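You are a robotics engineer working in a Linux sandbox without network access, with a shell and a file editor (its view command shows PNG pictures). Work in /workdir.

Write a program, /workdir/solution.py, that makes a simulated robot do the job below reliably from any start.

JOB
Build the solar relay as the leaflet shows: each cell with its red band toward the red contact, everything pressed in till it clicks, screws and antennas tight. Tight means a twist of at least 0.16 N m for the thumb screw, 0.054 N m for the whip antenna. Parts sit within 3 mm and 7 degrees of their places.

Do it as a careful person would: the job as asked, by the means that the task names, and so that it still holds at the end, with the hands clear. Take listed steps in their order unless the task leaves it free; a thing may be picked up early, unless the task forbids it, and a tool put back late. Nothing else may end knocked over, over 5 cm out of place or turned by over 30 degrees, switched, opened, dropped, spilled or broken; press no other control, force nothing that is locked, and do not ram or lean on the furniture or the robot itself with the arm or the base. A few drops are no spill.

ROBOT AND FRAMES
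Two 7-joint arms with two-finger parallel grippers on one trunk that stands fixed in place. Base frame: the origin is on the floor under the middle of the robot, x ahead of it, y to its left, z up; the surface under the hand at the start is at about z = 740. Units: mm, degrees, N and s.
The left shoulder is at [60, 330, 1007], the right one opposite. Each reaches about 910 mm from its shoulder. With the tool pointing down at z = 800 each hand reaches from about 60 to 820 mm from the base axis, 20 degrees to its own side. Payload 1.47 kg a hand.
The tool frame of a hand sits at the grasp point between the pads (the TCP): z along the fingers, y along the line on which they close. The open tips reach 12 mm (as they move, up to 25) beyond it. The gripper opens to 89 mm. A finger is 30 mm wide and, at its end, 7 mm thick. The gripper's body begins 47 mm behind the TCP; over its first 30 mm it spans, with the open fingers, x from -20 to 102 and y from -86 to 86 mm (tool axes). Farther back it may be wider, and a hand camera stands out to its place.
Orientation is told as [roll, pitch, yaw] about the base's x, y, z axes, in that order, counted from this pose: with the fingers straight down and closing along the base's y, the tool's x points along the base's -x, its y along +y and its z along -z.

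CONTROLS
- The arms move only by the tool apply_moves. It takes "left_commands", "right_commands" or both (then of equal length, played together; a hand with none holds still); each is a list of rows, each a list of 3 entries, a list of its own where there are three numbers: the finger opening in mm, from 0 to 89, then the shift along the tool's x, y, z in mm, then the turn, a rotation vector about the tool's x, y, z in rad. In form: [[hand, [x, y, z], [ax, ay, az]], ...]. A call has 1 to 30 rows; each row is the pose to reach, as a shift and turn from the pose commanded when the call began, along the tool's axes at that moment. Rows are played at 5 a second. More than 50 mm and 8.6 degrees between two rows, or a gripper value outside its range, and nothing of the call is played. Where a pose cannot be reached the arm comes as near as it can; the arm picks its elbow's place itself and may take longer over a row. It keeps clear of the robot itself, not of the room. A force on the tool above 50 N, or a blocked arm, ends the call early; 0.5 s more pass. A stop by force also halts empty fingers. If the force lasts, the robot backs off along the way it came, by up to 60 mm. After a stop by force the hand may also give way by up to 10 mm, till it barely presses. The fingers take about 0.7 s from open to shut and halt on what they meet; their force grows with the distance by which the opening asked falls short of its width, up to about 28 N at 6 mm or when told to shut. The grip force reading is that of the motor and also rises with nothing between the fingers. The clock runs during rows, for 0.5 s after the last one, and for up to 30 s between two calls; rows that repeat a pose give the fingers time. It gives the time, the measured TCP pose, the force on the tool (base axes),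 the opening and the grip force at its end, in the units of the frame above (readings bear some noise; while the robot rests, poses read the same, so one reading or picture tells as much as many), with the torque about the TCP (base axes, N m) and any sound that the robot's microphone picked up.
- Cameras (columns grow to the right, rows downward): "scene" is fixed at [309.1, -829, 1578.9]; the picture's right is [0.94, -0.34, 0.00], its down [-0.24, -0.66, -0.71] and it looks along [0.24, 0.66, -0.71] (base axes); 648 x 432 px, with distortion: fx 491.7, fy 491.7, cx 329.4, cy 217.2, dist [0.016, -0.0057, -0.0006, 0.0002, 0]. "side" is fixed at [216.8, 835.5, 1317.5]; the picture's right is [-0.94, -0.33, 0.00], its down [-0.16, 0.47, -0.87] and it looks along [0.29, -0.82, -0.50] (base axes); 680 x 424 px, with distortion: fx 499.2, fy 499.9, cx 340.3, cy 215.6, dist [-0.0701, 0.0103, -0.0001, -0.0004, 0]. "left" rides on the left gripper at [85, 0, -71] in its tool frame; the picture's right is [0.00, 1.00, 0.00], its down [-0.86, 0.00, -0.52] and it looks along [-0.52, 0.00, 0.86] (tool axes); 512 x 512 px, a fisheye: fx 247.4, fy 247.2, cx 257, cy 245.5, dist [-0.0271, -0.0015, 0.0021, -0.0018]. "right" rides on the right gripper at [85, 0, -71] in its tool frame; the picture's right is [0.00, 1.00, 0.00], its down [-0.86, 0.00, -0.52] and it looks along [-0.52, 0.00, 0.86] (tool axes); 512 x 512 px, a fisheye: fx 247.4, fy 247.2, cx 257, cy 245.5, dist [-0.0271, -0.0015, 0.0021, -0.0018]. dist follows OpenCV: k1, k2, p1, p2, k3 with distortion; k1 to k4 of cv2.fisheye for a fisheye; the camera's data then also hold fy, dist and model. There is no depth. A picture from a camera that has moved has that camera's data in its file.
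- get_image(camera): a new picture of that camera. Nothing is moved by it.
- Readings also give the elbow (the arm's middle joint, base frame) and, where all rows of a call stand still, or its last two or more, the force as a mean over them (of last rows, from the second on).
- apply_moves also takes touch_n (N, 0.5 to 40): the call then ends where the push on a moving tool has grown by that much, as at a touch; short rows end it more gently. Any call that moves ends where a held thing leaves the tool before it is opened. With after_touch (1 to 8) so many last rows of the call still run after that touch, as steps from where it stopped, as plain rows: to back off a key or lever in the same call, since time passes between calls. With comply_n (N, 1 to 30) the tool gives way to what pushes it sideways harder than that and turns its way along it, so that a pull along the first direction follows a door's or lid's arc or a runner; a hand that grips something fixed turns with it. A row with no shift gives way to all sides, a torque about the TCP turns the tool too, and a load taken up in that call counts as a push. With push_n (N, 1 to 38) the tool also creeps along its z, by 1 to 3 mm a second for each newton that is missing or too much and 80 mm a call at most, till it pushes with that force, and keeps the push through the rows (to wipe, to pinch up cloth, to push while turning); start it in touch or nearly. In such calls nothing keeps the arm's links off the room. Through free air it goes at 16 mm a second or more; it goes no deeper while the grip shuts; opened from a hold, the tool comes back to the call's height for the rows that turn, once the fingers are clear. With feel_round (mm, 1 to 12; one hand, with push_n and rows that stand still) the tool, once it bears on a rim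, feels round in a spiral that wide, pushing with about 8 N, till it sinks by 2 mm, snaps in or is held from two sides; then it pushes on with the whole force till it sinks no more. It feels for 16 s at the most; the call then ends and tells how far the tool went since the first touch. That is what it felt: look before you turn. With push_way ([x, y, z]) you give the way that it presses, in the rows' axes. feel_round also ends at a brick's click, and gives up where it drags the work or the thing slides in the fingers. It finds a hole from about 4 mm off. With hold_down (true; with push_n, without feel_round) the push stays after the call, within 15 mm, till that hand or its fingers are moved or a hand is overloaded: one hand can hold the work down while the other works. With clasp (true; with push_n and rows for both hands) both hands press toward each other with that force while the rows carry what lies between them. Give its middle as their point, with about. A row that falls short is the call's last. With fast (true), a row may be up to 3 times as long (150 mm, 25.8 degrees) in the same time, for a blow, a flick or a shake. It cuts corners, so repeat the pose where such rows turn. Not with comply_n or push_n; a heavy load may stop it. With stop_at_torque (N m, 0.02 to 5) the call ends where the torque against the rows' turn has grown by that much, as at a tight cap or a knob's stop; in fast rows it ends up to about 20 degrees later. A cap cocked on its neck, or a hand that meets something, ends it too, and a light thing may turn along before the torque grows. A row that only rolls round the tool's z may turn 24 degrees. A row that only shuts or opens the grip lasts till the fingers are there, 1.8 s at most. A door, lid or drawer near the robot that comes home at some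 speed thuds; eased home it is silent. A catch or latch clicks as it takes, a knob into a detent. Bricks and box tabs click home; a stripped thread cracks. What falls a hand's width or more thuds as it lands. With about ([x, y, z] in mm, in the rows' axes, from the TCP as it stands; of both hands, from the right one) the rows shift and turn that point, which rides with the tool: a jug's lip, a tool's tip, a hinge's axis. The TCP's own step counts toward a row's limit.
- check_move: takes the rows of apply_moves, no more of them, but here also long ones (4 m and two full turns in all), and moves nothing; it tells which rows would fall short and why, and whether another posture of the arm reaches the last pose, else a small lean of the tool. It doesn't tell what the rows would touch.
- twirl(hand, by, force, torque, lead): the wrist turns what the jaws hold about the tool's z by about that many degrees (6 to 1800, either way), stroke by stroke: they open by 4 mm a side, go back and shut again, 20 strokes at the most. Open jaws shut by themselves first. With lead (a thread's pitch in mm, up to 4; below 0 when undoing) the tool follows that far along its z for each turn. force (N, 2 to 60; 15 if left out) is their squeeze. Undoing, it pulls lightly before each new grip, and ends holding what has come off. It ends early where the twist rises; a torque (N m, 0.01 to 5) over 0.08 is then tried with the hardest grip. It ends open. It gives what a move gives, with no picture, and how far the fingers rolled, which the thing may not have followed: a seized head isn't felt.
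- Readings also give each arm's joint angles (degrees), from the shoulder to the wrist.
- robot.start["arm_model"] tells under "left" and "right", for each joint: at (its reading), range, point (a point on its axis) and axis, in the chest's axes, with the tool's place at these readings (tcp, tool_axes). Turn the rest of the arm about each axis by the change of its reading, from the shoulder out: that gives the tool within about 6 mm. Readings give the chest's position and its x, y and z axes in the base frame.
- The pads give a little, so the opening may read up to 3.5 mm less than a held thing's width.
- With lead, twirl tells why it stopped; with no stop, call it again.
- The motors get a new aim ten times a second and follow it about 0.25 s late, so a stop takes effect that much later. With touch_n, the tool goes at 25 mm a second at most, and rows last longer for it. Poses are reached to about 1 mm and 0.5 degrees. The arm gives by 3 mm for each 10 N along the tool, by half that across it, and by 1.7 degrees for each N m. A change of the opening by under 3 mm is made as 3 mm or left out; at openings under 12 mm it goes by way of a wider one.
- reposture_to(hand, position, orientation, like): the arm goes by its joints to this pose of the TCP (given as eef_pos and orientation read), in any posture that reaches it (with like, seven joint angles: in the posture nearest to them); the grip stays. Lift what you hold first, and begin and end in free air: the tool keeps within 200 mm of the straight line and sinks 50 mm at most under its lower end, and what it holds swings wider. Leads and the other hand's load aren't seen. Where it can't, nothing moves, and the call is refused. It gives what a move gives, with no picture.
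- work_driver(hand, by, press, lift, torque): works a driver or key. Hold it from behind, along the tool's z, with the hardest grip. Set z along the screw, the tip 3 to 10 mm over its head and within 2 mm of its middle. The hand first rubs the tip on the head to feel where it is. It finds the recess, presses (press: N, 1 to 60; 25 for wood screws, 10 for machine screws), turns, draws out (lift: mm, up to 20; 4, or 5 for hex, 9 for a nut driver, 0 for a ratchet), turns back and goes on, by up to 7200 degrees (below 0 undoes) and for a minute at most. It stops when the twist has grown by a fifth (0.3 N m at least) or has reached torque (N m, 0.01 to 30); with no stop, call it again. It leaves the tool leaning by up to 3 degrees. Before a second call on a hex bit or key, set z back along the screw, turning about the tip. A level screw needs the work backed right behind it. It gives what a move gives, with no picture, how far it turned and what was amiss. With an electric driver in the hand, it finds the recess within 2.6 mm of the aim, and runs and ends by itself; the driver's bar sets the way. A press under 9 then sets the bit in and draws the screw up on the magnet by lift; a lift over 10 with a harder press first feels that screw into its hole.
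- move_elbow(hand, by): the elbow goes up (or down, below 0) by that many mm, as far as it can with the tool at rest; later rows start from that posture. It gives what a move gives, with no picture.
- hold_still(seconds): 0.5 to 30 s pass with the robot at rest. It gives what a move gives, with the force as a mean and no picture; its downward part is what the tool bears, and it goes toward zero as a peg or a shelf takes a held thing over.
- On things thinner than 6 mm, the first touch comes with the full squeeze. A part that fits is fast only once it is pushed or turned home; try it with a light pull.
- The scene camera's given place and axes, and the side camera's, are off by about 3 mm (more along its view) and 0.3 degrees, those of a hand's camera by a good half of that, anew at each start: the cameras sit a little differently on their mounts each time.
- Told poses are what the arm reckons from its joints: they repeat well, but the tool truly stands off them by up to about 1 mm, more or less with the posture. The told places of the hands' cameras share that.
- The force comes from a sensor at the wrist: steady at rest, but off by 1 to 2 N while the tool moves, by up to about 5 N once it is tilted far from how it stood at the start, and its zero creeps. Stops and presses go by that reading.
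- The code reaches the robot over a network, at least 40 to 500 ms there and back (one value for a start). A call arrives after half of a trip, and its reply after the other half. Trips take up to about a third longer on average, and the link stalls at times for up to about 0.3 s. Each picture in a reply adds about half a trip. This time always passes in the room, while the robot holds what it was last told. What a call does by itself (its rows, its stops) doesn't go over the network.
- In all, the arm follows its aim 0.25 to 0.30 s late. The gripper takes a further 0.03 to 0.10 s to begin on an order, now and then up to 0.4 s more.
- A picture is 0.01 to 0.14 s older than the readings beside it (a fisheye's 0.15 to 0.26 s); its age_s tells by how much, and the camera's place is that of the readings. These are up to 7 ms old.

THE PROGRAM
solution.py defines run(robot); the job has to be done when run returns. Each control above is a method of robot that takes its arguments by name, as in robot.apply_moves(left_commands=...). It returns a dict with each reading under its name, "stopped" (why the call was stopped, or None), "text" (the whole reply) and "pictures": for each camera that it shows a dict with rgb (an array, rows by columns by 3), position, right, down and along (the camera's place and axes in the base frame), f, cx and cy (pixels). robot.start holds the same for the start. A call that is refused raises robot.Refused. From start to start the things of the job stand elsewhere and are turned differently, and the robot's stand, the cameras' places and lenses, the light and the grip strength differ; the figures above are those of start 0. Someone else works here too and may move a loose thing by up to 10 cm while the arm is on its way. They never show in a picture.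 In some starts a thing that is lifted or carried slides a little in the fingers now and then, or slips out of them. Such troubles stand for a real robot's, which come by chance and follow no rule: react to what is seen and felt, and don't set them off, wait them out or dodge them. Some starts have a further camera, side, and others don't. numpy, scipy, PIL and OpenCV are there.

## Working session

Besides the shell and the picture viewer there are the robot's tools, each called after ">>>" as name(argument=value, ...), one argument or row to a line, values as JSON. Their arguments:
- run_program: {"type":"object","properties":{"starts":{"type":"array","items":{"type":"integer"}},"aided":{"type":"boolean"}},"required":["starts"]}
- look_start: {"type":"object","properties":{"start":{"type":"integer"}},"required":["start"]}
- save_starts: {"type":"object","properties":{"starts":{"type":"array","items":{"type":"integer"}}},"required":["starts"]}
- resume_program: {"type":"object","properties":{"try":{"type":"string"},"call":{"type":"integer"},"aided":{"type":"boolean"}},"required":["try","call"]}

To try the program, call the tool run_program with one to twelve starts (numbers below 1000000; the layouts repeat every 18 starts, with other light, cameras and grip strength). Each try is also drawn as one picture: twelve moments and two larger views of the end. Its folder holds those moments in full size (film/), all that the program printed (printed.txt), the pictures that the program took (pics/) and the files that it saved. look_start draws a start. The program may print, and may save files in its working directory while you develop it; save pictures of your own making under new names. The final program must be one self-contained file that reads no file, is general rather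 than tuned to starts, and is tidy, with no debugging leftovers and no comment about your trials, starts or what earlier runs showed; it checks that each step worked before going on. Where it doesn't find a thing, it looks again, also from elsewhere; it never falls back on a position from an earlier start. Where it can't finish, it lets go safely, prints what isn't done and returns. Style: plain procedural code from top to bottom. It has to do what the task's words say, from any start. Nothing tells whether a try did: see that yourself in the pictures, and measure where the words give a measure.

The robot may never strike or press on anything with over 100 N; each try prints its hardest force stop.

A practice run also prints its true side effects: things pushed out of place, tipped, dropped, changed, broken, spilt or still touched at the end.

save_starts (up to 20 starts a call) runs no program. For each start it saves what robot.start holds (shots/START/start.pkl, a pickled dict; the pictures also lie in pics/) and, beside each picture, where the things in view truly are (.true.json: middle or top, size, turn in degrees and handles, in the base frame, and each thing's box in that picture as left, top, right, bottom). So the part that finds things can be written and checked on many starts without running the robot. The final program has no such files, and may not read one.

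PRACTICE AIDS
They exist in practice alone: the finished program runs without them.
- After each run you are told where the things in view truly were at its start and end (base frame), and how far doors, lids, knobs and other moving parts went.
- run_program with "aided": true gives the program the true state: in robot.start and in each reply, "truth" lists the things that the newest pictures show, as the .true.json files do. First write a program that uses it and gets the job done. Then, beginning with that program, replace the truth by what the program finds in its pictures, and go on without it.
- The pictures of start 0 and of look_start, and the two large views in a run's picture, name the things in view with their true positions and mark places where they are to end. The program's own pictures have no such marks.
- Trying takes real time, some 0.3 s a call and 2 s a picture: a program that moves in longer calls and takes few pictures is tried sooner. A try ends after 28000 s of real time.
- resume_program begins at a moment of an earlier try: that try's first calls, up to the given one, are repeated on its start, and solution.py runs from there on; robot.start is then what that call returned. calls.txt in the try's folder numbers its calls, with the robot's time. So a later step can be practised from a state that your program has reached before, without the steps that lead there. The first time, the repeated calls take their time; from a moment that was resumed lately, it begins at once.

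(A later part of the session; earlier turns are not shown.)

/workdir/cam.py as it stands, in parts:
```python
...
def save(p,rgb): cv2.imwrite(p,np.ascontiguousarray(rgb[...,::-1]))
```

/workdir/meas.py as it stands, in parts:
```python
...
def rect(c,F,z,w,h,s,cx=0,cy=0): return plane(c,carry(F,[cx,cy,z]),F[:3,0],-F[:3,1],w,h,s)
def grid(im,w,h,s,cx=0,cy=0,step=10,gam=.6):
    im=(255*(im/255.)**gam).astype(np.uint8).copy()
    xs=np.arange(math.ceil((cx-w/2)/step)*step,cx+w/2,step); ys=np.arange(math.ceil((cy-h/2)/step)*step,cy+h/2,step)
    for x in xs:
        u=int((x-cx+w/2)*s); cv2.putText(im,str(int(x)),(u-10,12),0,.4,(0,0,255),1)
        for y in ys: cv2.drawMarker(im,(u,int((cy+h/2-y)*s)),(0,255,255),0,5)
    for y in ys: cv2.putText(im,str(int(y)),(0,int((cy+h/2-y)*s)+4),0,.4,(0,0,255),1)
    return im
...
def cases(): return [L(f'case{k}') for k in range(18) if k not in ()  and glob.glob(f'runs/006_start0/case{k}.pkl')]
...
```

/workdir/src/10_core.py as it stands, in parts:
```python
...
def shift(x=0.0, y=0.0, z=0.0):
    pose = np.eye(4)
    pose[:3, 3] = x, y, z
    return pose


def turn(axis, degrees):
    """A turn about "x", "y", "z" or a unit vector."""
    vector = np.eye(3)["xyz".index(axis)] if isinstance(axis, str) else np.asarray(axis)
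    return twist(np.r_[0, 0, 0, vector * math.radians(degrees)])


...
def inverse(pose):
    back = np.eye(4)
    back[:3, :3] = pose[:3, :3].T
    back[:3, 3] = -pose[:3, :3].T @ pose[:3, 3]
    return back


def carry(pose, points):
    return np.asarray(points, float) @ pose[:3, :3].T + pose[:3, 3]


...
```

```bash
cd /workdir && cat dev.py ex.py off.py meas.py cam.py mont.py up.py
```

```text
import pickle,time
def begin(robot):
    STATE.update(robot=robot,now=robot.start,aim={},grip={}); read_arms(robot.start)
    for h in HANDS: STATE['aim'][h]=tool(h); STATE['grip'][h]=robot.start[h+'_opening']
def tool(hand):
    r=STATE['now']; T=shift(*r[hand+'_eef_pos'])
    T[:3,:3]=Rotation.from_euler('xyz',r[hand+'_orientation'],degrees=True).as_matrix()
    return T@DOWN
def odd(r):
    ls=[l for l in r['text'].split('\n') if not l.startswith(('left_','right_','chest','time','taken')) and 'joints allow' not in l]
    if ls or r['stopped']: print('   >>',r['stopped'] if r['stopped'] not in ls else '',ls)
def call(name,**a):
    r=getattr(STATE['robot'],name)(**a); odd(r)
    if 'time' in r: STATE['now']=r
    return r
def go(h,T=None,g=None,step=40,hold=0,**kw):
    A=STATE['aim'][h]; T=A if T is None else T; g=STATE['grip'][h] if g is None else g
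    six=untwist(inverse(A)@T); d,a=apart(A,T); n=min(30-hold,max(1,math.ceil(d/step),math.ceil(a/8)))
    rows=[[float(g),(six[:3]*i/n).tolist(),(six[3:]*i/n).tolist()] for i in range(1,n+1)]
    r=call('apply_moves',**{h+'_commands':rows+rows[-1:]*hold},**kw); STATE['grip'][h]=g
    d,a=apart(T,tool(h))
    STATE['aim'][h]=tool(h) if r['stopped'] or d>4 or a>2 or 'push_n' in kw else T
    return r
def post(h,T,anyway=False):
    for sw in (0,30,-30):
        q,ok=solve(h,[T],sw)
        if ok[0]: break
    else:
        print('no ik',T[:3,3]); q=None
        if not anyway: return None
    e=Rotation.from_matrix((T@DOWN)[:3,:3]).as_euler('xyz',degrees=True)
    t=STATE['now']['time']
    try: r=call('reposture_to',hand=h,position=T[:3,3].tolist(),orientation=e.tolist(),**({} if q is None else dict(like=q[0].tolist())))
    except STATE['robot'].Refused as x: print('refused',x); return None
    STATE['aim'][h]=tool(h)
    if STATE.get('verbose') and q is not None: print('post',q[0].round(),r[h+'_joint angles'],untwist(inverse(T)@tool(h)).round(3),round(r['time']-t,1))
    return r
def shot(h,n,cam=None):
    cam=cam or h
    r=call('get_image',camera=cam); p=r['pictures'][cam]; p['tool']=tool(h); p['opening']=STATE['now'][h+'_opening']; p['truth']=r.get('truth')
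    pickle.dump(p,open(n+'.pkl','wb')); return p
def pose_at(p,yaw=0,pitch=0): return shift(*p)@turn('z',yaw)@turn('y',pitch)@DOWN
def viewpose(target,yaw,pitch,dist,up):
    T=pose_at([0,0,0],yaw,pitch); R=T[:3,:3]
    d=R@np.array([-np.sin(np.radians(31-up)),0,np.cos(np.radians(31-up))])
    T[:3,3]=np.array(target)-d*dist-R@np.array([85,0,-71]); return T
def visit(h,T,z=900):
    A=STATE['aim'][h]
    if A[2,3]<z-5: go(h,lifted(A,z-A[2,3]))
    if post(h,lifted(T,max(0,z-T[2,3]))) is None: return False
    go(h,T,hold=1); return True
def rep(h,tag=''):
    r=STATE['now']; print(tag,r[h+'_eef_pos'],r[h+'_orientation'],'F',r[h+'_force'],'T',r[h+'_torque'],'open',r[h+'_opening'],r[h+'_gripper_force'],'t',r['time'])

def tipz(w): return 12+math.sqrt(55**2-(w/2-9)**2)-42.04
def truth(name,k=0): return [t for t in STATE['robot'].start['truth'] if t['name']==name][k]
def grab(h,xy,ztip,yaw,w,pre=16):
    go(h,g=min(89,w+pre))
    visit(h,pose_at([xy[0],xy[1],ztip+tipz(w)+40],yaw))
    go(h,pose_at([xy[0],xy[1],ztip+tipz(w)],yaw),touch_n=5,step=10); 
    go(h,g=0); rep(h,'grab')
    return tool(h)
def run(robot):
    begin(robot); t=time.time()
    def show(h,n,z=25,far=False):
        o='left' if h=='right' else 'right'; sg=1 if h=='right' else -1
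        P=np.array([430,0,930.])
        for k,(yaw,pitch) in enumerate(((-20*sg,0),(-90*sg,0),(-90*sg,55))):
            T=pose_at(P,yaw,pitch)@shift(z=-z)
            if k==0: visit(h,T,950)
            else: go(h,T,hold=1)
            if k==0:
                if apart(STATE['aim'][o],V[o])[0]>20: go(o,V[o],hold=1)
                shot(h,n+'_own')
            p=shot(h,f'{n}_{k}',o)
        go(h,pose_at(P,-90*sg,0)@shift(z=-z))
    V={'left':viewpose([430,0,930],90,85,125,22),'right':viewpose([430,0,930],-90,85,125,22)}
    post('left',pose_at([400,330,950],150)); post('left',shift(y=200)@V['left'],True); print(STATE['now']['left_joint angles'])
    h='right'
    go('left',V['left'],hold=1)
    for n,xy,zt,yaw,w in (('radio',[448,-226],750,-79,16),('fuse',[686,-97],741,-15-180,19),('screw',[699,-191],744,-37-90,23)):
        T=grab(h,xy,zt,yaw,w); go(h,lifted(T,60)); show(h,n)
        visit(h,lifted(T,30),950); go(h,T,touch_n=3,step=10); go(h,g=w+16); go(h,lifted(T,100))
    T=grab(h,[710.2,-440],800,-90,8,pre=24); go(h,lifted(T,8),step=2); rep(h,'pull'); go(h,lifted(T,60)); rep(h,'pull'); show(h,'ant',60)
    visit(h,lifted(T,30),950); go(h,T,touch_n=3,step=10); go(h,g=30); go(h,lifted(T,150))
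    # the gripper itself
    go(h,g=30)
    go('left',shift(y=120)@V['left'],hold=1)
    for k,yaw in enumerate((-90,-180,-20)):
        post(h,pose_at([430,0,880],yaw)); shot(h,f'hand{k}','left')
        if k==0: go(h,g=89,hold=2); shot(h,f'hand3','left'); go(h,g=30)
    post(h,pose_at([400,-330,950],-150)); go('left',shift(y=200)@V['left']); post('left',pose_at([400,330,950],150))
    post('right',shift(y=-200)@V['right'],True); go('right',V['right'],hold=1)
    h='left'
    for n,xy,zt,yaw,w in (('keep',[352,258],743,80,13),('cell',[341,111],744,117+90,18),('caps',[370,59],755,60,16)):
        T=grab(h,xy,zt,yaw,w); go(h,lifted(T,60)); show(h,n)
        visit(h,lifted(T,30),950); go(h,T,touch_n=3,step=10); go(h,g=w+16); go(h,lifted(T,100))
    for k,(yaw,pitch,up,d) in enumerate(((60,0,22,135),(120,0,22,135),(180,0,22,135),(40,-25,10,125),(-60,-25,10,125))):
        if visit(h,viewpose([680,85,755],yaw,pitch,d,up)): shot(h,f'pan{k}')
    print(time.time()-t)
import glob,pickle,time,sys
for f in sorted(glob.glob('/workdir/src/*.py')): exec(compile(open(f).read(),f,'exec'))
import meas; from meas import sheet,save
STATE['tables']=colour_tables()
def mk(c,opening=None,gain=1):
    v={k:c[k] for k in ('f','fy','cx','cy','dist')}; v['camera']=meas.campose(c); v['image']=(c['rgb']*gain).astype(np.float32)
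    v['tool']=c['tool']; v['opening']=c['opening']; v['hand']=(shape(hand_solids(c['opening'])),c['tool']); return v
def draw(view,model,pose,s=4,reach=3,screens=(),size=None,gam=.7):
    f=match_edges(view,model,pose,reach,list(screens))
    c=pixels(view,carry(inverse(view['camera'])@pose,model['corners'])); lo=np.clip(c.min(0)-8,0,500).astype(int); hi=np.clip(c.max(0)+8,10,511).astype(int)
    if size:
        m=(lo+hi)//2; r=max(hi-lo)//2; s=size/(2*r); lo=m-r; hi=m+r
    im=cv2.warpAffine(view['image'],np.array([[s,0,-lo[0]*s],[0,s,-lo[1]*s]],float),(size,size) if size else tuple(((hi-lo)*s).astype(int)),flags=cv2.INTER_CUBIC)
    im=(255*(np.clip(im,0,255)/255)**gam).astype(np.uint8)
    for p,t,w in zip(f['places'],f['targets'],f['weights']):
        a,b=((p-lo)*s*16).astype(int),((t-lo)*s*16).astype(int)
        if w>.1: cv2.line(im,tuple(a),tuple(b),(0,255,0),1,cv2.LINE_AA,4)
        cv2.circle(im,tuple(a),14,(255,0,255),-1,cv2.LINE_AA,4)
    return im
def dims(views,model,pose,which=None,reach=3,poses=None):
    poses=poses or [pose]*len(views)
    F=[match_edges(v,model,p,reach,[]) for v,p in zip(views,poses)]
    for i,so in enumerate(model['solids']):
        if which and i not in which: continue
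        c=np.r_[so['foot'],so['top']]; lo,hi=c.min(0),c.max(0)
        def res(x):
            out=[]
            for f,p in zip(F,poses):
                m=f['solid']==i; t=(f['points'][m]-lo)/(hi-lo)
                if so['flat']: t[:,2]=1
                g={k:f[k][m] for k in ('targets','normals')}; g['view']=f['view']; g['points']=f['points'][m]+(1-t)*x[:3]+t*x[3:]
                out.append(misses(g,inverse(f['view']['camera'])@p))
            return np.concatenate(out)
        w=np.concatenate([f['weights'][f['solid']==i] for f in F])
        if w.sum()<1: continue
        x=adjust(res,w,np.zeros(6),np.full(6,1.5),1.5); x=adjust(res,w,x,np.full(6,1.5),.8); a,b=lo+x[:3],hi+x[3:]
        print(f"{i:2d} {NAMES[so['colour']]:6s} mid {(a+b)[0]/2:6.1f} {(a+b)[1]/2:6.1f} size {(b-a)[0]:5.1f} {(b-a)[1]:5.1f} z {a[2]:5.1f} {b[2]:5.1f} | d {x.round(1)} w {w.sum():.0f}")
def colours(views,model,pose):
    out={}
    for v in views:
        seen=inverse(v['camera'])@pose; sk=model['skin']; k=np.argmax(SIGHTS@unit(inverse(seen)[:3,3]-model['middle']))
        P=carry(seen,sk['points']); m=(sk['shown'][k]>.3*sk['shown'].max())&~covered(v,P,[v['hand']])
        if not m.any(): continue
        for c,p in zip(sk['colours'][m],sample(v['image'],pixels(v,P[m]))): out.setdefault(c,[]).append(p)
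    for c,p in out.items():
        p=np.array(p); p=p[np.argsort(p.sum(1))]; n=len(p)
        print('   ',NAMES[c],n,[p[int(n*a):int(n*b)+1].mean(0).round().astype(int).tolist() for a,b in ((.05,.2),(.4,.6),(.8,.95))],'fit',STATE['tables'][c,bins(p)].mean().round(2))
from ba import *
MOUNT=np.array([[0.0019,-.8552,-.5183,85.04],[1,.0009,.0023,-.09],[-.0015,-.5183,.8552,-72.4],[0,0,0,1]])
def L(n,run='006_start0'):
    c=pickle.load(open(f'runs/{run}/{n}.pkl','rb'))
    if c['position'] is not None and 'tool' in c:
        c['position']=c['position']-np.array([-.797,-1.295,.665]); c=corr(c,np.load('six0r.npy'))
    return c
def rect(c,F,z,w,h,s,cx=0,cy=0): return plane(c,carry(F,[cx,cy,z]),F[:3,0],-F[:3,1],w,h,s)
def grid(im,w,h,s,cx=0,cy=0,step=10,gam=.6):
    im=(255*(im/255.)**gam).astype(np.uint8).copy()
    xs=np.arange(math.ceil((cx-w/2)/step)*step,cx+w/2,step); ys=np.arange(math.ceil((cy-h/2)/step)*step,cy+h/2,step)
    for x in xs:
        u=int((x-cx+w/2)*s); cv2.putText(im,str(int(x)),(u-10,12),0,.4,(0,0,255),1)
        for y in ys: cv2.drawMarker(im,(u,int((cy+h/2-y)*s)),(0,255,255),0,5)
    for y in ys: cv2.putText(im,str(int(y)),(0,int((cy+h/2-y)*s)+4),0,.4,(0,0,255),1)
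    return im
def sharp(cs,F,x,y,zs,w=14,h=None):
    out=[]
    for z in zs:
        st=np.array([rect(c,F,z,w,h or w,2,x,y).astype(float) for c in cs]); st=st-st.mean((1,2),keepdims=True)
        st=st.reshape(len(cs),-1); st/=np.linalg.norm(st,axis=1,keepdims=True)+1e-6
        cc=np.sort((st@st.T)[np.triu_indices(len(cs),1)]); out.append(cc[len(cc)*2//3:].mean())
    return round(zs[int(np.argmax(out))],2),round(max(out),2)
CASE=shift(579,-105,740)@turn('z',-91)
def cases(): return [L(f'case{k}') for k in range(18) if k not in ()  and glob.glob(f'runs/006_start0/case{k}.pkl')]
def look(c,P,w,h,s,gam=.5):
    "virtual pinhole view toward P, upright"
    d=unit(np.array(P)-c['position']); r=unit(np.cross(d,UP)) if abs(d[2])<.97 else -c['right']; dn=np.cross(d,r)
    im=plane(c,P,r,dn,w,h,s); return (255*(im/255.)**gam).astype(np.uint8)
def sheet(ims,cols):
    ims=list(ims)
    while len(ims)%cols: ims.append(ims[0]*0)
    return np.vstack([np.hstack(ims[i:i+cols]) for i in range(0,len(ims),cols)])
import json, numpy as np, cv2
def load(p):
    p=p.replace('.png','')
    c=json.load(open(p+'.json'))
    for k in ('position','right','down','along','dist'): c[k]=np.array(c[k],float)
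    c['rgb']=cv2.imread(p+'.png')[:,:,::-1].copy()
    return c
def project(c,P):
    P=np.asarray(P,float)-c['position']
    x,y,z=P@c['right'],P@c['down'],P@c['along']; k=c['dist']
    if c['model']=='fisheye':
        r=np.hypot(x,y)+1e-9; t=np.arctan2(r,z); t2=t*t
        s=t*(1+t2*(k[0]+t2*(k[1]+t2*(k[2]+t2*k[3]))))/r
        u,v=x*s,y*s
    else:
        x,y=x/z,y/z; r2=x*x+y*y; s=1+r2*(k[0]+r2*(k[1]+r2*k[4]))
        u=x*s+2*k[2]*x*y+k[3]*(r2+2*x*x); v=y*s+k[2]*(r2+2*y*y)+2*k[3]*x*y
    return np.stack([u*c['f']+c['cx'],v*c['fy']+c['cy']],-1)
def ray(c,uv):
    uv=np.asarray(uv,float); u=(uv[...,0]-c['cx'])/c['f']; v=(uv[...,1]-c['cy'])/c['fy']; k=c['dist']
    if c['model']=='fisheye':
        d=np.hypot(u,v)+1e-12; t=d.copy()
        for _ in range(12):
            t2=t*t; t=d/(1+t2*(k[0]+t2*(k[1]+t2*(k[2]+t2*k[3]))))
        x,y,z=u/d*np.sin(t),v/d*np.sin(t),np.cos(t)
    else:
        x,y=u,v
        for _ in range(12):
            r2=x*x+y*y; s=1+r2*(k[0]+r2*(k[1]+r2*k[4]))
            x,y=(u-2*k[2]*x*y-k[3]*(r2+2*x*x))/s,(v-k[2]*(r2+2*y*y)-2*k[3]*x*y)/s
        z=np.ones_like(x)
    D=x[...,None]*c['right']+y[...,None]*c['down']+z[...,None]*c['along']
    return D/np.linalg.norm(D,axis=-1,keepdims=True)
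def onz(c,uv,z):
    d=ray(c,uv); return c['position']+d*((z-c['position'][2])/d[...,2])[...,None]
def tri(obs):
    A=np.zeros((3,3)); b=np.zeros(3)
    for c,uv in obs:
        d=ray(c,uv); M=np.eye(3)-np.outer(d,d); A+=M; b+=M@c['position']
    P=np.linalg.solve(A,b)
    return P,[float(np.linalg.norm(project(c,P)-uv).round(2)) for c,uv in obs]
def plane(c,o,ex,ey,w,h,s):
    "picture of the plane through o, w x h mm, s px/mm; columns along ex, rows along ey"
    a=(np.arange(int(w*s))+.5)/s-w/2; b=(np.arange(int(h*s))+.5)/s-h/2
    P=np.array(o,float)+a[None,:,None]*np.array(ex,float)+b[:,None,None]*np.array(ey,float)
    uv=project(c,P).astype(np.float32)
    return cv2.remap(c['rgb'],uv[...,0],uv[...,1],cv2.INTER_CUBIC)
def save(p,rgb): cv2.imwrite(p,np.ascontiguousarray(rgb[...,::-1]))
import sys,pickle,cv2,numpy as np
from cam import *
# mont.py out cols scale x0 y0 x1 y1 files...
out=sys.argv[1]; cols=int(sys.argv[2]); s=float(sys.argv[3]); x0,y0,x1,y1=map(int,sys.argv[4:8])
ims=[]
for f in sys.argv[8:]:
    im=pickle.load(open(f,'rb'))['rgb'] if f.endswith('pkl') else cv2.imread(f)[:,:,::-1]
    im=cv2.resize(im[y0:y1,x0:x1],None,fx=s,fy=s,interpolation=cv2.INTER_CUBIC)
    im=(255*(im/255.)**.75).astype(np.uint8).copy()
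    cv2.putText(im,f.split('/')[-1][:-4],(4,14),0,.5,(255,0,255),1)
    ims.append(im)
while len(ims)%cols: ims.append(ims[0]*0)
save(out,np.vstack([np.hstack(ims[i:i+cols]) for i in range(0,len(ims),cols)]))
import sys,cv2
# up.py in out x0 y0 x1 y1 scale
a=sys.argv
im=cv2.imread(a[1])
if len(a)>4:
    x0,y0,x1,y1=map(int,a[3:7]); s=float(a[7]); im=im[y0:y1,x0:x1]
else: s=float(a[3])
cv2.imwrite(a[2],cv2.resize(im,None,fx=s,fy=s,interpolation=cv2.INTER_CUBIC))
```

View /workdir/start0/pics/000_scene.png

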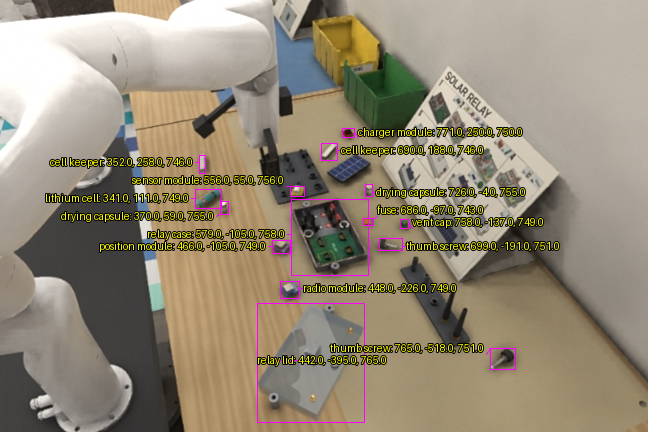

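```bash
cd /workdir && ls runs/*/ | head -150; cat shots/0/pics/*scene*.true.json 2>/dev/null | head -60; ls shots/0 shots/0/pics
```

```text
runs/002_start1/:
pics

runs/003_start0/:
calls.txt
film
film.png
pics
printed.txt
solution.py

runs/004_start0/:
calls.txt
case0.pkl
case1.pkl
case10.pkl
case11.pkl
case12.pkl
case13.pkl
case14.pkl
case2.pkl
case3.pkl
case4.pkl
case5.pkl
case6.pkl
case7.pkl
case8.pkl
case9.pkl
film
film.png
leaf0.pkl
leaf1.pkl
leaf2.pkl
leaf3.pkl
leaf4.pkl
leaf5.pkl
leaf6.pkl
leaf7.pkl
leaf8.pkl
leaf9.pkl
pics
printed.txt
solution.py

runs/005_start0/:
bin0.pkl
calls.txt
cell0.pkl
cell1.pkl
chg0.pkl
film
film.png
fuse0.pkl
fuse1.pkl
keep0.pkl
keep1.pkl
lid0.pkl
lid1.pkl
lid2.pkl
lid3.pkl
lid4.pkl
pan0.pkl
pan1.pkl
pics
printed.txt
rack0.pkl
rack1.pkl
screw0.pkl
screw1.pkl
solution.py
tray0.pkl
tray1.pkl
vent0.pkl

runs/006_start0/:
calls.txt
caps0.pkl
caps1.pkl
caps2.pkl
case0.pkl
case1.pkl
case10.pkl
case11.pkl
case12.pkl
case13.pkl
case14.pkl
case15.pkl
case16.pkl
case17.pkl
case2.pkl
case3.pkl
case4.pkl
case5.pkl
case6.pkl
case7.pkl
case8.pkl
case9.pkl
cell0.pkl
cell1.pkl
cell2.pkl
film
film.png
fing0.pkl
fing15.pkl
fing30.pkl
fing60.pkl
fing89.pkl
fuse1.pkl
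fuse2.pkl
lid0.pkl
lid1.pkl
lid2.pkl
lid3.pkl
lid4.pkl
lid5.pkl
lid6.pkl
lid7.pkl
pics
pos0.pkl
pos1.pkl
pos2.pkl
printed.txt
rack0.pkl
rack1.pkl
rack2.pkl
radio0.pkl
radio1.pkl
radio2.pkl
screw1.pkl
screw2.pkl
sens0.pkl
sens1.pkl
sens2.pkl
solution.py

runs/007_start0/:
ant_0.pkl
ant_1.pkl
ant_2.pkl
ant_own.pkl
calls.txt
caps_0.pkl
caps_1.pkl
caps_2.pkl
caps_own.pkl
cell_0.pkl
cell_1.pkl
cell_2.pkl
cell_own.pkl
film
{"time_s": 0.0, "things": [{"name": "relay case", "centre": [579.0, -105.0, 758.0], "size": [223.0, 120.0, 36.0], "yaw": -91.0, "tilt": 0, "foot_top_z": [740.0, 776.0], "box": [291, 199, 368, 275]}, {"name": "drying capsule", "centre": [726.0, -4.0, 755.0], "size": [16.0, 16.0, 30.0], "yaw": -20.0, "tilt": 0, "foot_top_z": [740.0, 770.0], "box": [365, 184, 372, 196]}, {"name": "drying capsule", "centre": [370.0, 59.0, 755.0], "size": [16.0, 16.0, 30.0], "yaw": 119.0, "tilt": 0, "foot_top_z": [740.0, 770.0], "box": [220, 201, 228, 214]}, {"name": "relay lid", "centre": [442.0, -395.0, 765.0], "size": [222.0, 120.0, 50.0], "yaw": -138.0, "tilt": 0, "foot_top_z": [740.0, 790.0], "box": [257, 303, 364, 422]}, {"name": "radio module", "centre": [448.0, -226.0, 749.0], "size": [28.0, 32.0, 19.0], "yaw": 101.0, "tilt": 0, "foot_top_z": [740.0, 759.0], "box": [280, 281, 299, 298]}, {"name": "position module", "centre": [466.0, -105.0, 749.0], "size": [28.0, 32.0, 19.0], "yaw": 38.0, "tilt": 0, "foot_top_z": [740.0, 759.0], "box": [272, 240, 290, 253]}, {"name": "charger module", "centre": [771.0, 250.0, 750.0], "size": [28.0, 32.0, 20.0], "yaw": -180.0, "tilt": 0, "foot_top_z": [740.0, 760.0], "box": [342, 128, 354, 137]}, {"name": "sensor module", "centre": [556.0, 55.0, 756.0], "size": [28.0, 32.0, 20.0], "yaw": 149.0, "tilt": 0, "foot_top_z": [746.0, 766.0], "box":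 [290, 186, 304, 196]}, {"name": "lithium cell", "centre": [568.0, 369.0, 749.0], "size": [18.0, 65.0, 18.0], "yaw": -163.0, "tilt": 0, "foot_top_z": [740.0, 758.0]}, {"name": "lithium cell", "centre": [341.0, 111.0, 749.0], "size": [18.0, 65.0, 18.0], "yaw": 117.0, "tilt": 0, "foot_top_z": [740.0, 758.0], "box": [195, 189, 221, 208]}, {"name": "fuse", "centre": [686.0, -97.0, 743.0], "size": [19.0, 6.0, 20.0], "yaw": -105.0, "tilt": 90, "foot_top_z": [740.0, 746.0], "box": [363, 218, 373, 225]}, {"name": "cell keeper", "centre": [352.0, 258.0, 746.0], "size": [62.0, 13.0, 12.0], "yaw": 80.0, "tilt": 0, "foot_top_z": [740.0, 752.0], "box": [199, 155, 205, 173]}, {"name": "cell keeper", "centre": [690.0, 188.0, 746.0], "size": [62.0, 13.0, 12.0], "yaw": -140.0, "tilt": 0, "foot_top_z": [740.0, 752.0], "box": [321, 143, 337, 160]}, {"name": "thumb screw", "centre": [765.0, -518.0, 751.0], "size": [23.0, 23.0, 52.0], "yaw": -166.0, "tilt": 90, "foot_top_z": [740.0, 763.0], "box": [490, 348, 515, 369]}, {"name": "thumb screw", "centre": [699.0, -191.0, 751.0], "size": [23.0, 23.0, 52.0], "yaw": -37.0, "tilt": 90, "foot_top_z": [740.0, 763.0], "box": [379, 238, 402, 250]}, {"name": "vent cap", "centre": [758.0, -137.0, 749.0], "size": [19.0, 19.0, 18.0], "yaw": -108.0, "tilt": 0, "foot_top_z": [740.0, 758.0], "box": [400, 219, 408, 228]}]}shots/0:
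pics
start.pkl

shots/0/pics:
000_left.json
000_left.png
000_left.true.json
000_right.json
000_right.png
000_right.true.json
000_scene.json
000_scene.png
000_scene.true.json
000_side.json
000_side.png
000_side.true.json
```

```bash
cd /workdir && R=runs/006_start0; python mont.py v/a.png 3 1 0 0 512 512 $R/case0.pkl $R/case5.pkl $R/case12.pkl $R/lid0.pkl $R/rack0.pkl $R/radio0.pkl; R=runs/004_start0;  python mont.py v/b.png 3 1 0 0 512 512 $R/leaf0.pkl $R/leaf2.pkl $R/leaf4.pkl $R/leaf6.pkl $R/leaf8.pkl $R/leaf9.pkl; cat ba.py t.py
```

```text
from cam import *
import pickle,glob,itertools
from scipy.optimize import least_squares
exec(open('src/10_core.py').read())
def campose(c):
    T=np.eye(4); T[:3,:3]=np.c_[c['right'],c['down'],c['along']]; T[:3,3]=c['position']; return T
def corr(c,six):
    T=campose(c)@twist(six); d=dict(c); d['right'],d['down'],d['along'],d['position']=T[:3,0],T[:3,1],T[:3,2],T[:3,3]; return d
def calib(cs):
    sift=cv2.SIFT_create(contrastThreshold=.02); F=[]
    for c in cs:
        g=cv2.resize(cv2.cvtColor(c['rgb'],cv2.COLOR_RGB2GRAY),None,fx=2,fy=2,interpolation=cv2.INTER_CUBIC); m=np.zeros_like(g); cv2.circle(m,(512,500),480,255,-1); m[600:]=0
        k,d=sift.detectAndCompute(g,m); F.append(((np.array([p.pt for p in k])-.75)/2,d))
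    M=[]
    for i,j in itertools.combinations(range(len(cs)),2):
        if np.linalg.norm(cs[i]['position']-cs[j]['position'])>250: continue
        m=[a for a,b in cv2.BFMatcher().knnMatch(F[i][1],F[j][1],k=2) if a.distance<.7*b.distance]
        if len(m)>3: M.append((i,j,F[i][0][[a.queryIdx for a in m]],F[j][0][[a.trainIdx for a in m]]))
    def res(six):
        C=[corr(c,np.r_[six[:3],six[3:]/100]) for c in cs]; out=[]
        for i,j,a,b in M:
            n=unit(np.cross(ray(C[i],a),ray(C[j],b))); out.append(n@(C[j]['position']-C[i]['position']))
        return np.concatenate(out)
    s=least_squares(lambda x:np.r_[res(x),x*.1],np.zeros(6),loss='cauchy',f_scale=.3)
    r=res(s.x); print(len(r),s.x.round(2),np.median(abs(res(np.zeros(6)))),np.median(abs(r)))
    return np.r_[s.x[:3],s.x[3:]/100]
if __name__=='__main__':
    fs=[f for f in sorted(glob.glob('runs/006_start0/*.pkl')) if 'fing' not in f and 'lid' not in f]
    cs=[pickle.load(open(f,'rb')) for f in fs]
    six=calib(cs); np.save('six0r.npy',six)
    print(np.round(inverse(cs[0]['tool'])@campose(cs[0]),3)); print(np.round(inverse(cs[0]['tool'])@campose(cs[0])@twist(six),3))
    print(np.round(inverse(cs[9]['tool'])@campose(cs[9]),3))
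from off import *
t=time.time(); M={k:model_of(v) for k,v in all_solids().items()}; print(time.time()-t)
V=[mk(c) for c in meas.cases()]
t=time.time(); P,s=fit(V,M['case'],meas.CASE,[5,5,2,1,1,3]); print(time.time()-t,s,P[:3,3],heading(P),P[:3,2])
dims(V,M['case'],P); colours(V,M['case'],P)
save('v/a.png',draw(V[0],M['case'],P,4))
```

View /workdir/v/a.png

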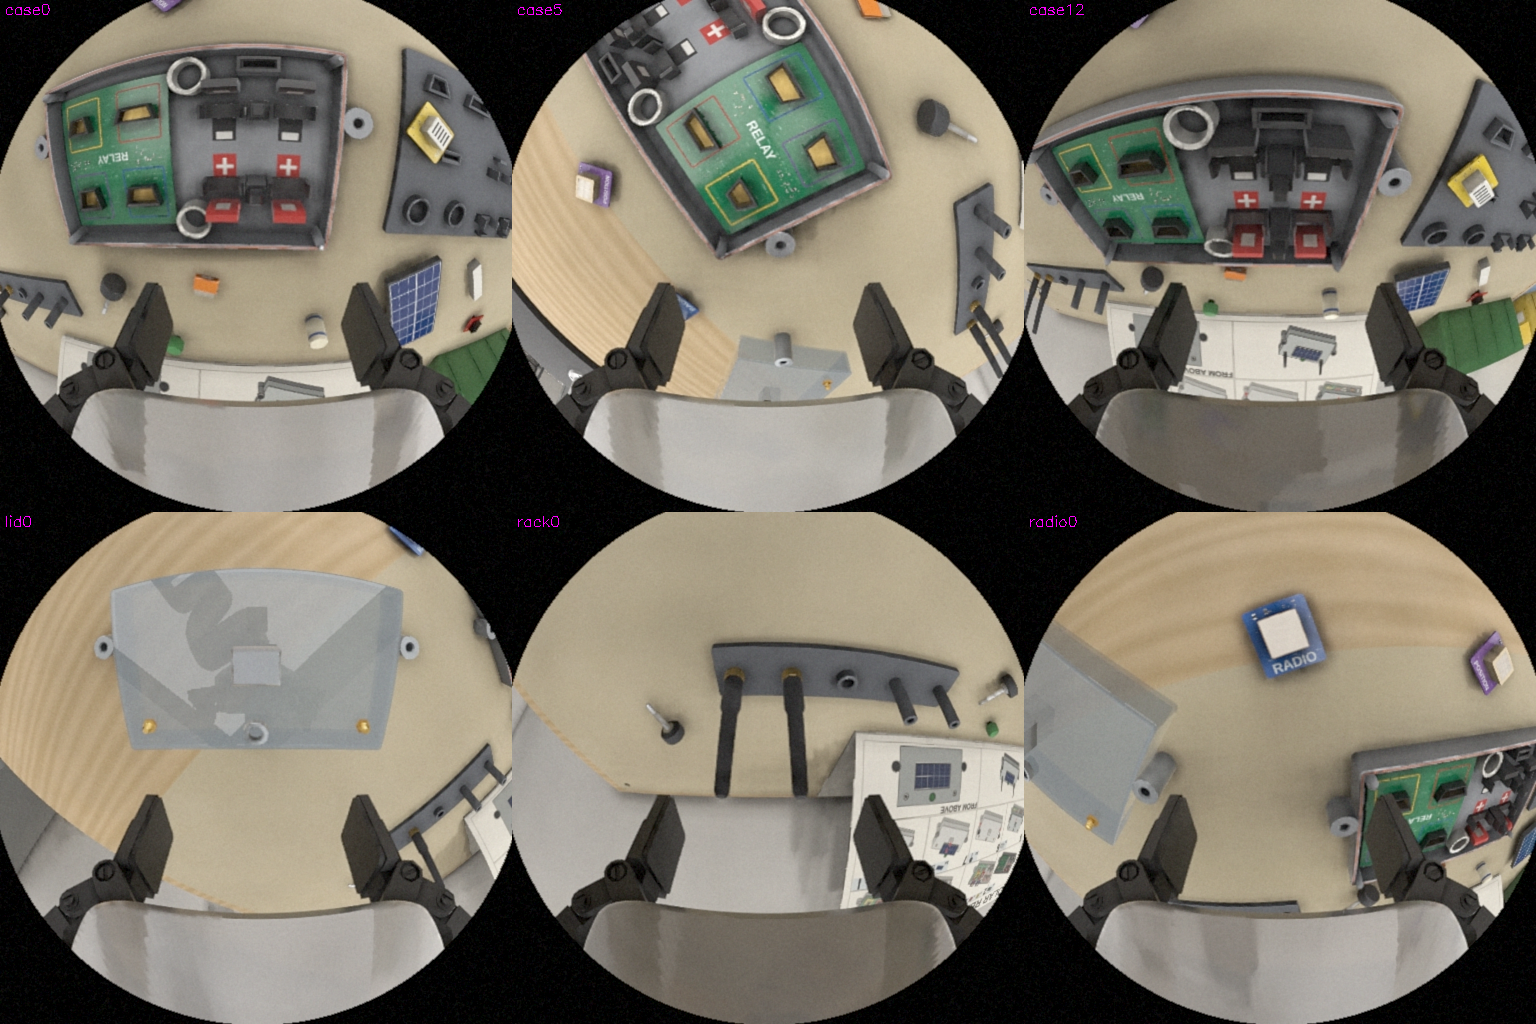

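View /workdir/v/b.png

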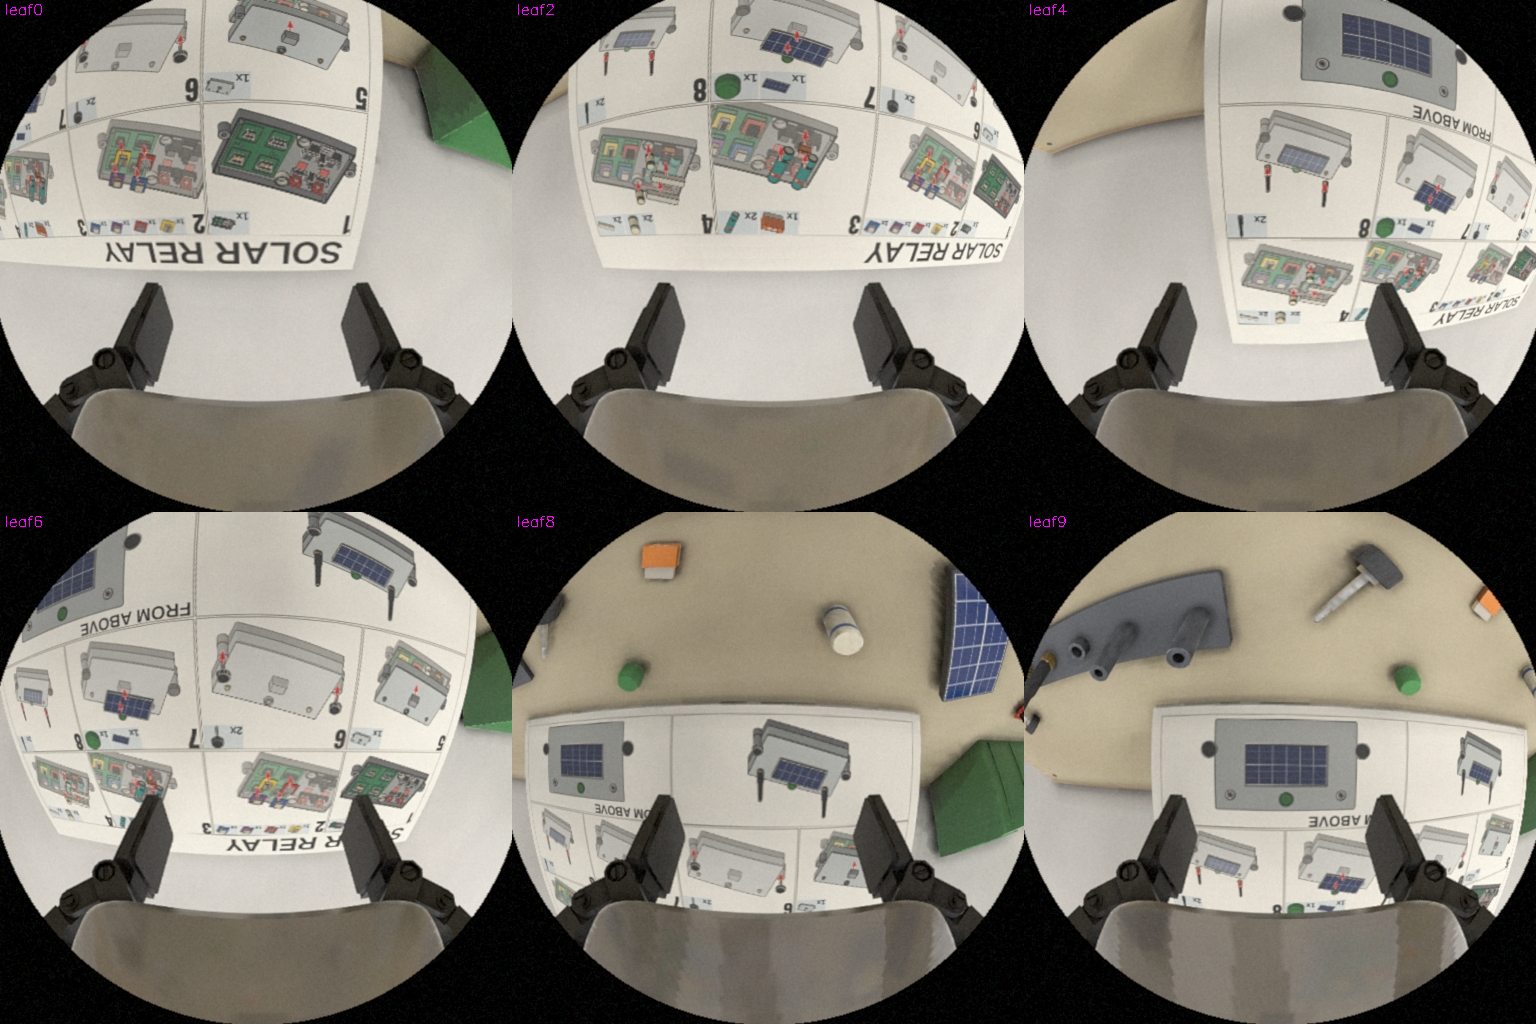

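```bash
cd /workdir && cat > t.py <<'E'
from off import *
cs=meas.cases(); C=shift(578.4,-104.7,740)@turn('z',-90.9)
for i,c in enumerate(cs): print(i,carry(inverse(C),c['position']).round())
ims=[meas.grid(meas.rect(cs[k],C,z,120,130,6,cx,0),120,130,6,cx,0) for k,z,cx in ((5,15.5,45),(0,15.5,-45))]
save('v/a.png',np.hstack(ims))
E
python t.py
```

```text
0 [-49. -21. 150.]
1 [ 51. -21. 149.]
2 [-68. -10. 149.]
3 [ 33. -10. 150.]
4 [-68.  11. 149.]
5 [ 31.  12. 148.]
6 [-49.  22. 149.]
7 [ 52.  22. 150.]
8 [-31.  13. 150.]
9 [ 68.  11. 149.]
10 [-31.  -9. 150.]
11 [ 68. -10. 149.]
12 [-48. -90. 103.]
13 [ 53. -89. 102.]
14 [-140.   -1.  103.]
15 [-40.  -0. 103.]
16 [ 41.   3. 103.]
17 [140.   2. 102.]
```

View /workdir/v/a.png

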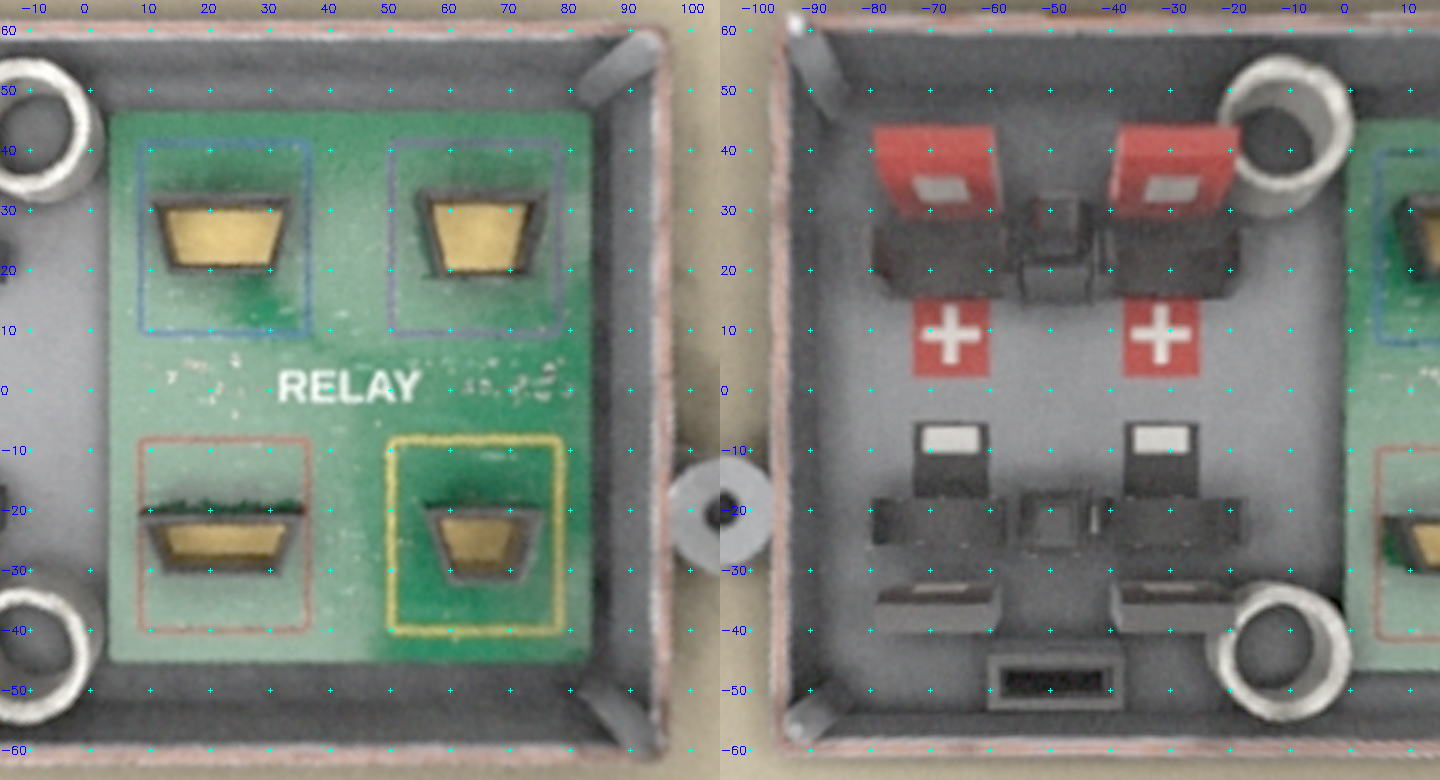

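```bash
cd /workdir && R=runs/007_start0; ls $R; python mont.py v/a.png 4 2.2 170 130 345 305 $R/radio_own.pkl $R/radio_0.pkl $R/radio_1.pkl $R/radio_2.pkl $R/fuse_own.pkl $R/fuse_0.pkl $R/fuse_1.pkl $R/fuse_2.pkl $R/ant_own.pkl $R/ant_0.pkl $R/ant_1.pkl $R/ant_2.pkl;  python mont.py v/b.png 3 1 0 0 512 512 $R/radio_own.pkl $R/cell_own.pkl $R/caps_own.pkl $R/pan0.pkl $R/pan1.pkl $R/pan2.pkl
```

```text
ant_0.pkl
ant_1.pkl
ant_2.pkl
ant_own.pkl
calls.txt
caps_0.pkl
caps_1.pkl
caps_2.pkl
caps_own.pkl
cell_0.pkl
cell_1.pkl
cell_2.pkl
cell_own.pkl
film
film.png
fuse_0.pkl
fuse_1.pkl
fuse_2.pkl
fuse_own.pkl
hand0.pkl
hand1.pkl
hand2.pkl
hand3.pkl
keep_0.pkl
keep_1.pkl
keep_2.pkl
keep_own.pkl
pan0.pkl
pan1.pkl
pan2.pkl
pan3.pkl
pan4.pkl
pics
printed.txt
radio_0.pkl
radio_1.pkl
radio_2.pkl
radio_own.pkl
screw_0.pkl
screw_1.pkl
screw_2.pkl
screw_own.pkl
solution.py
```

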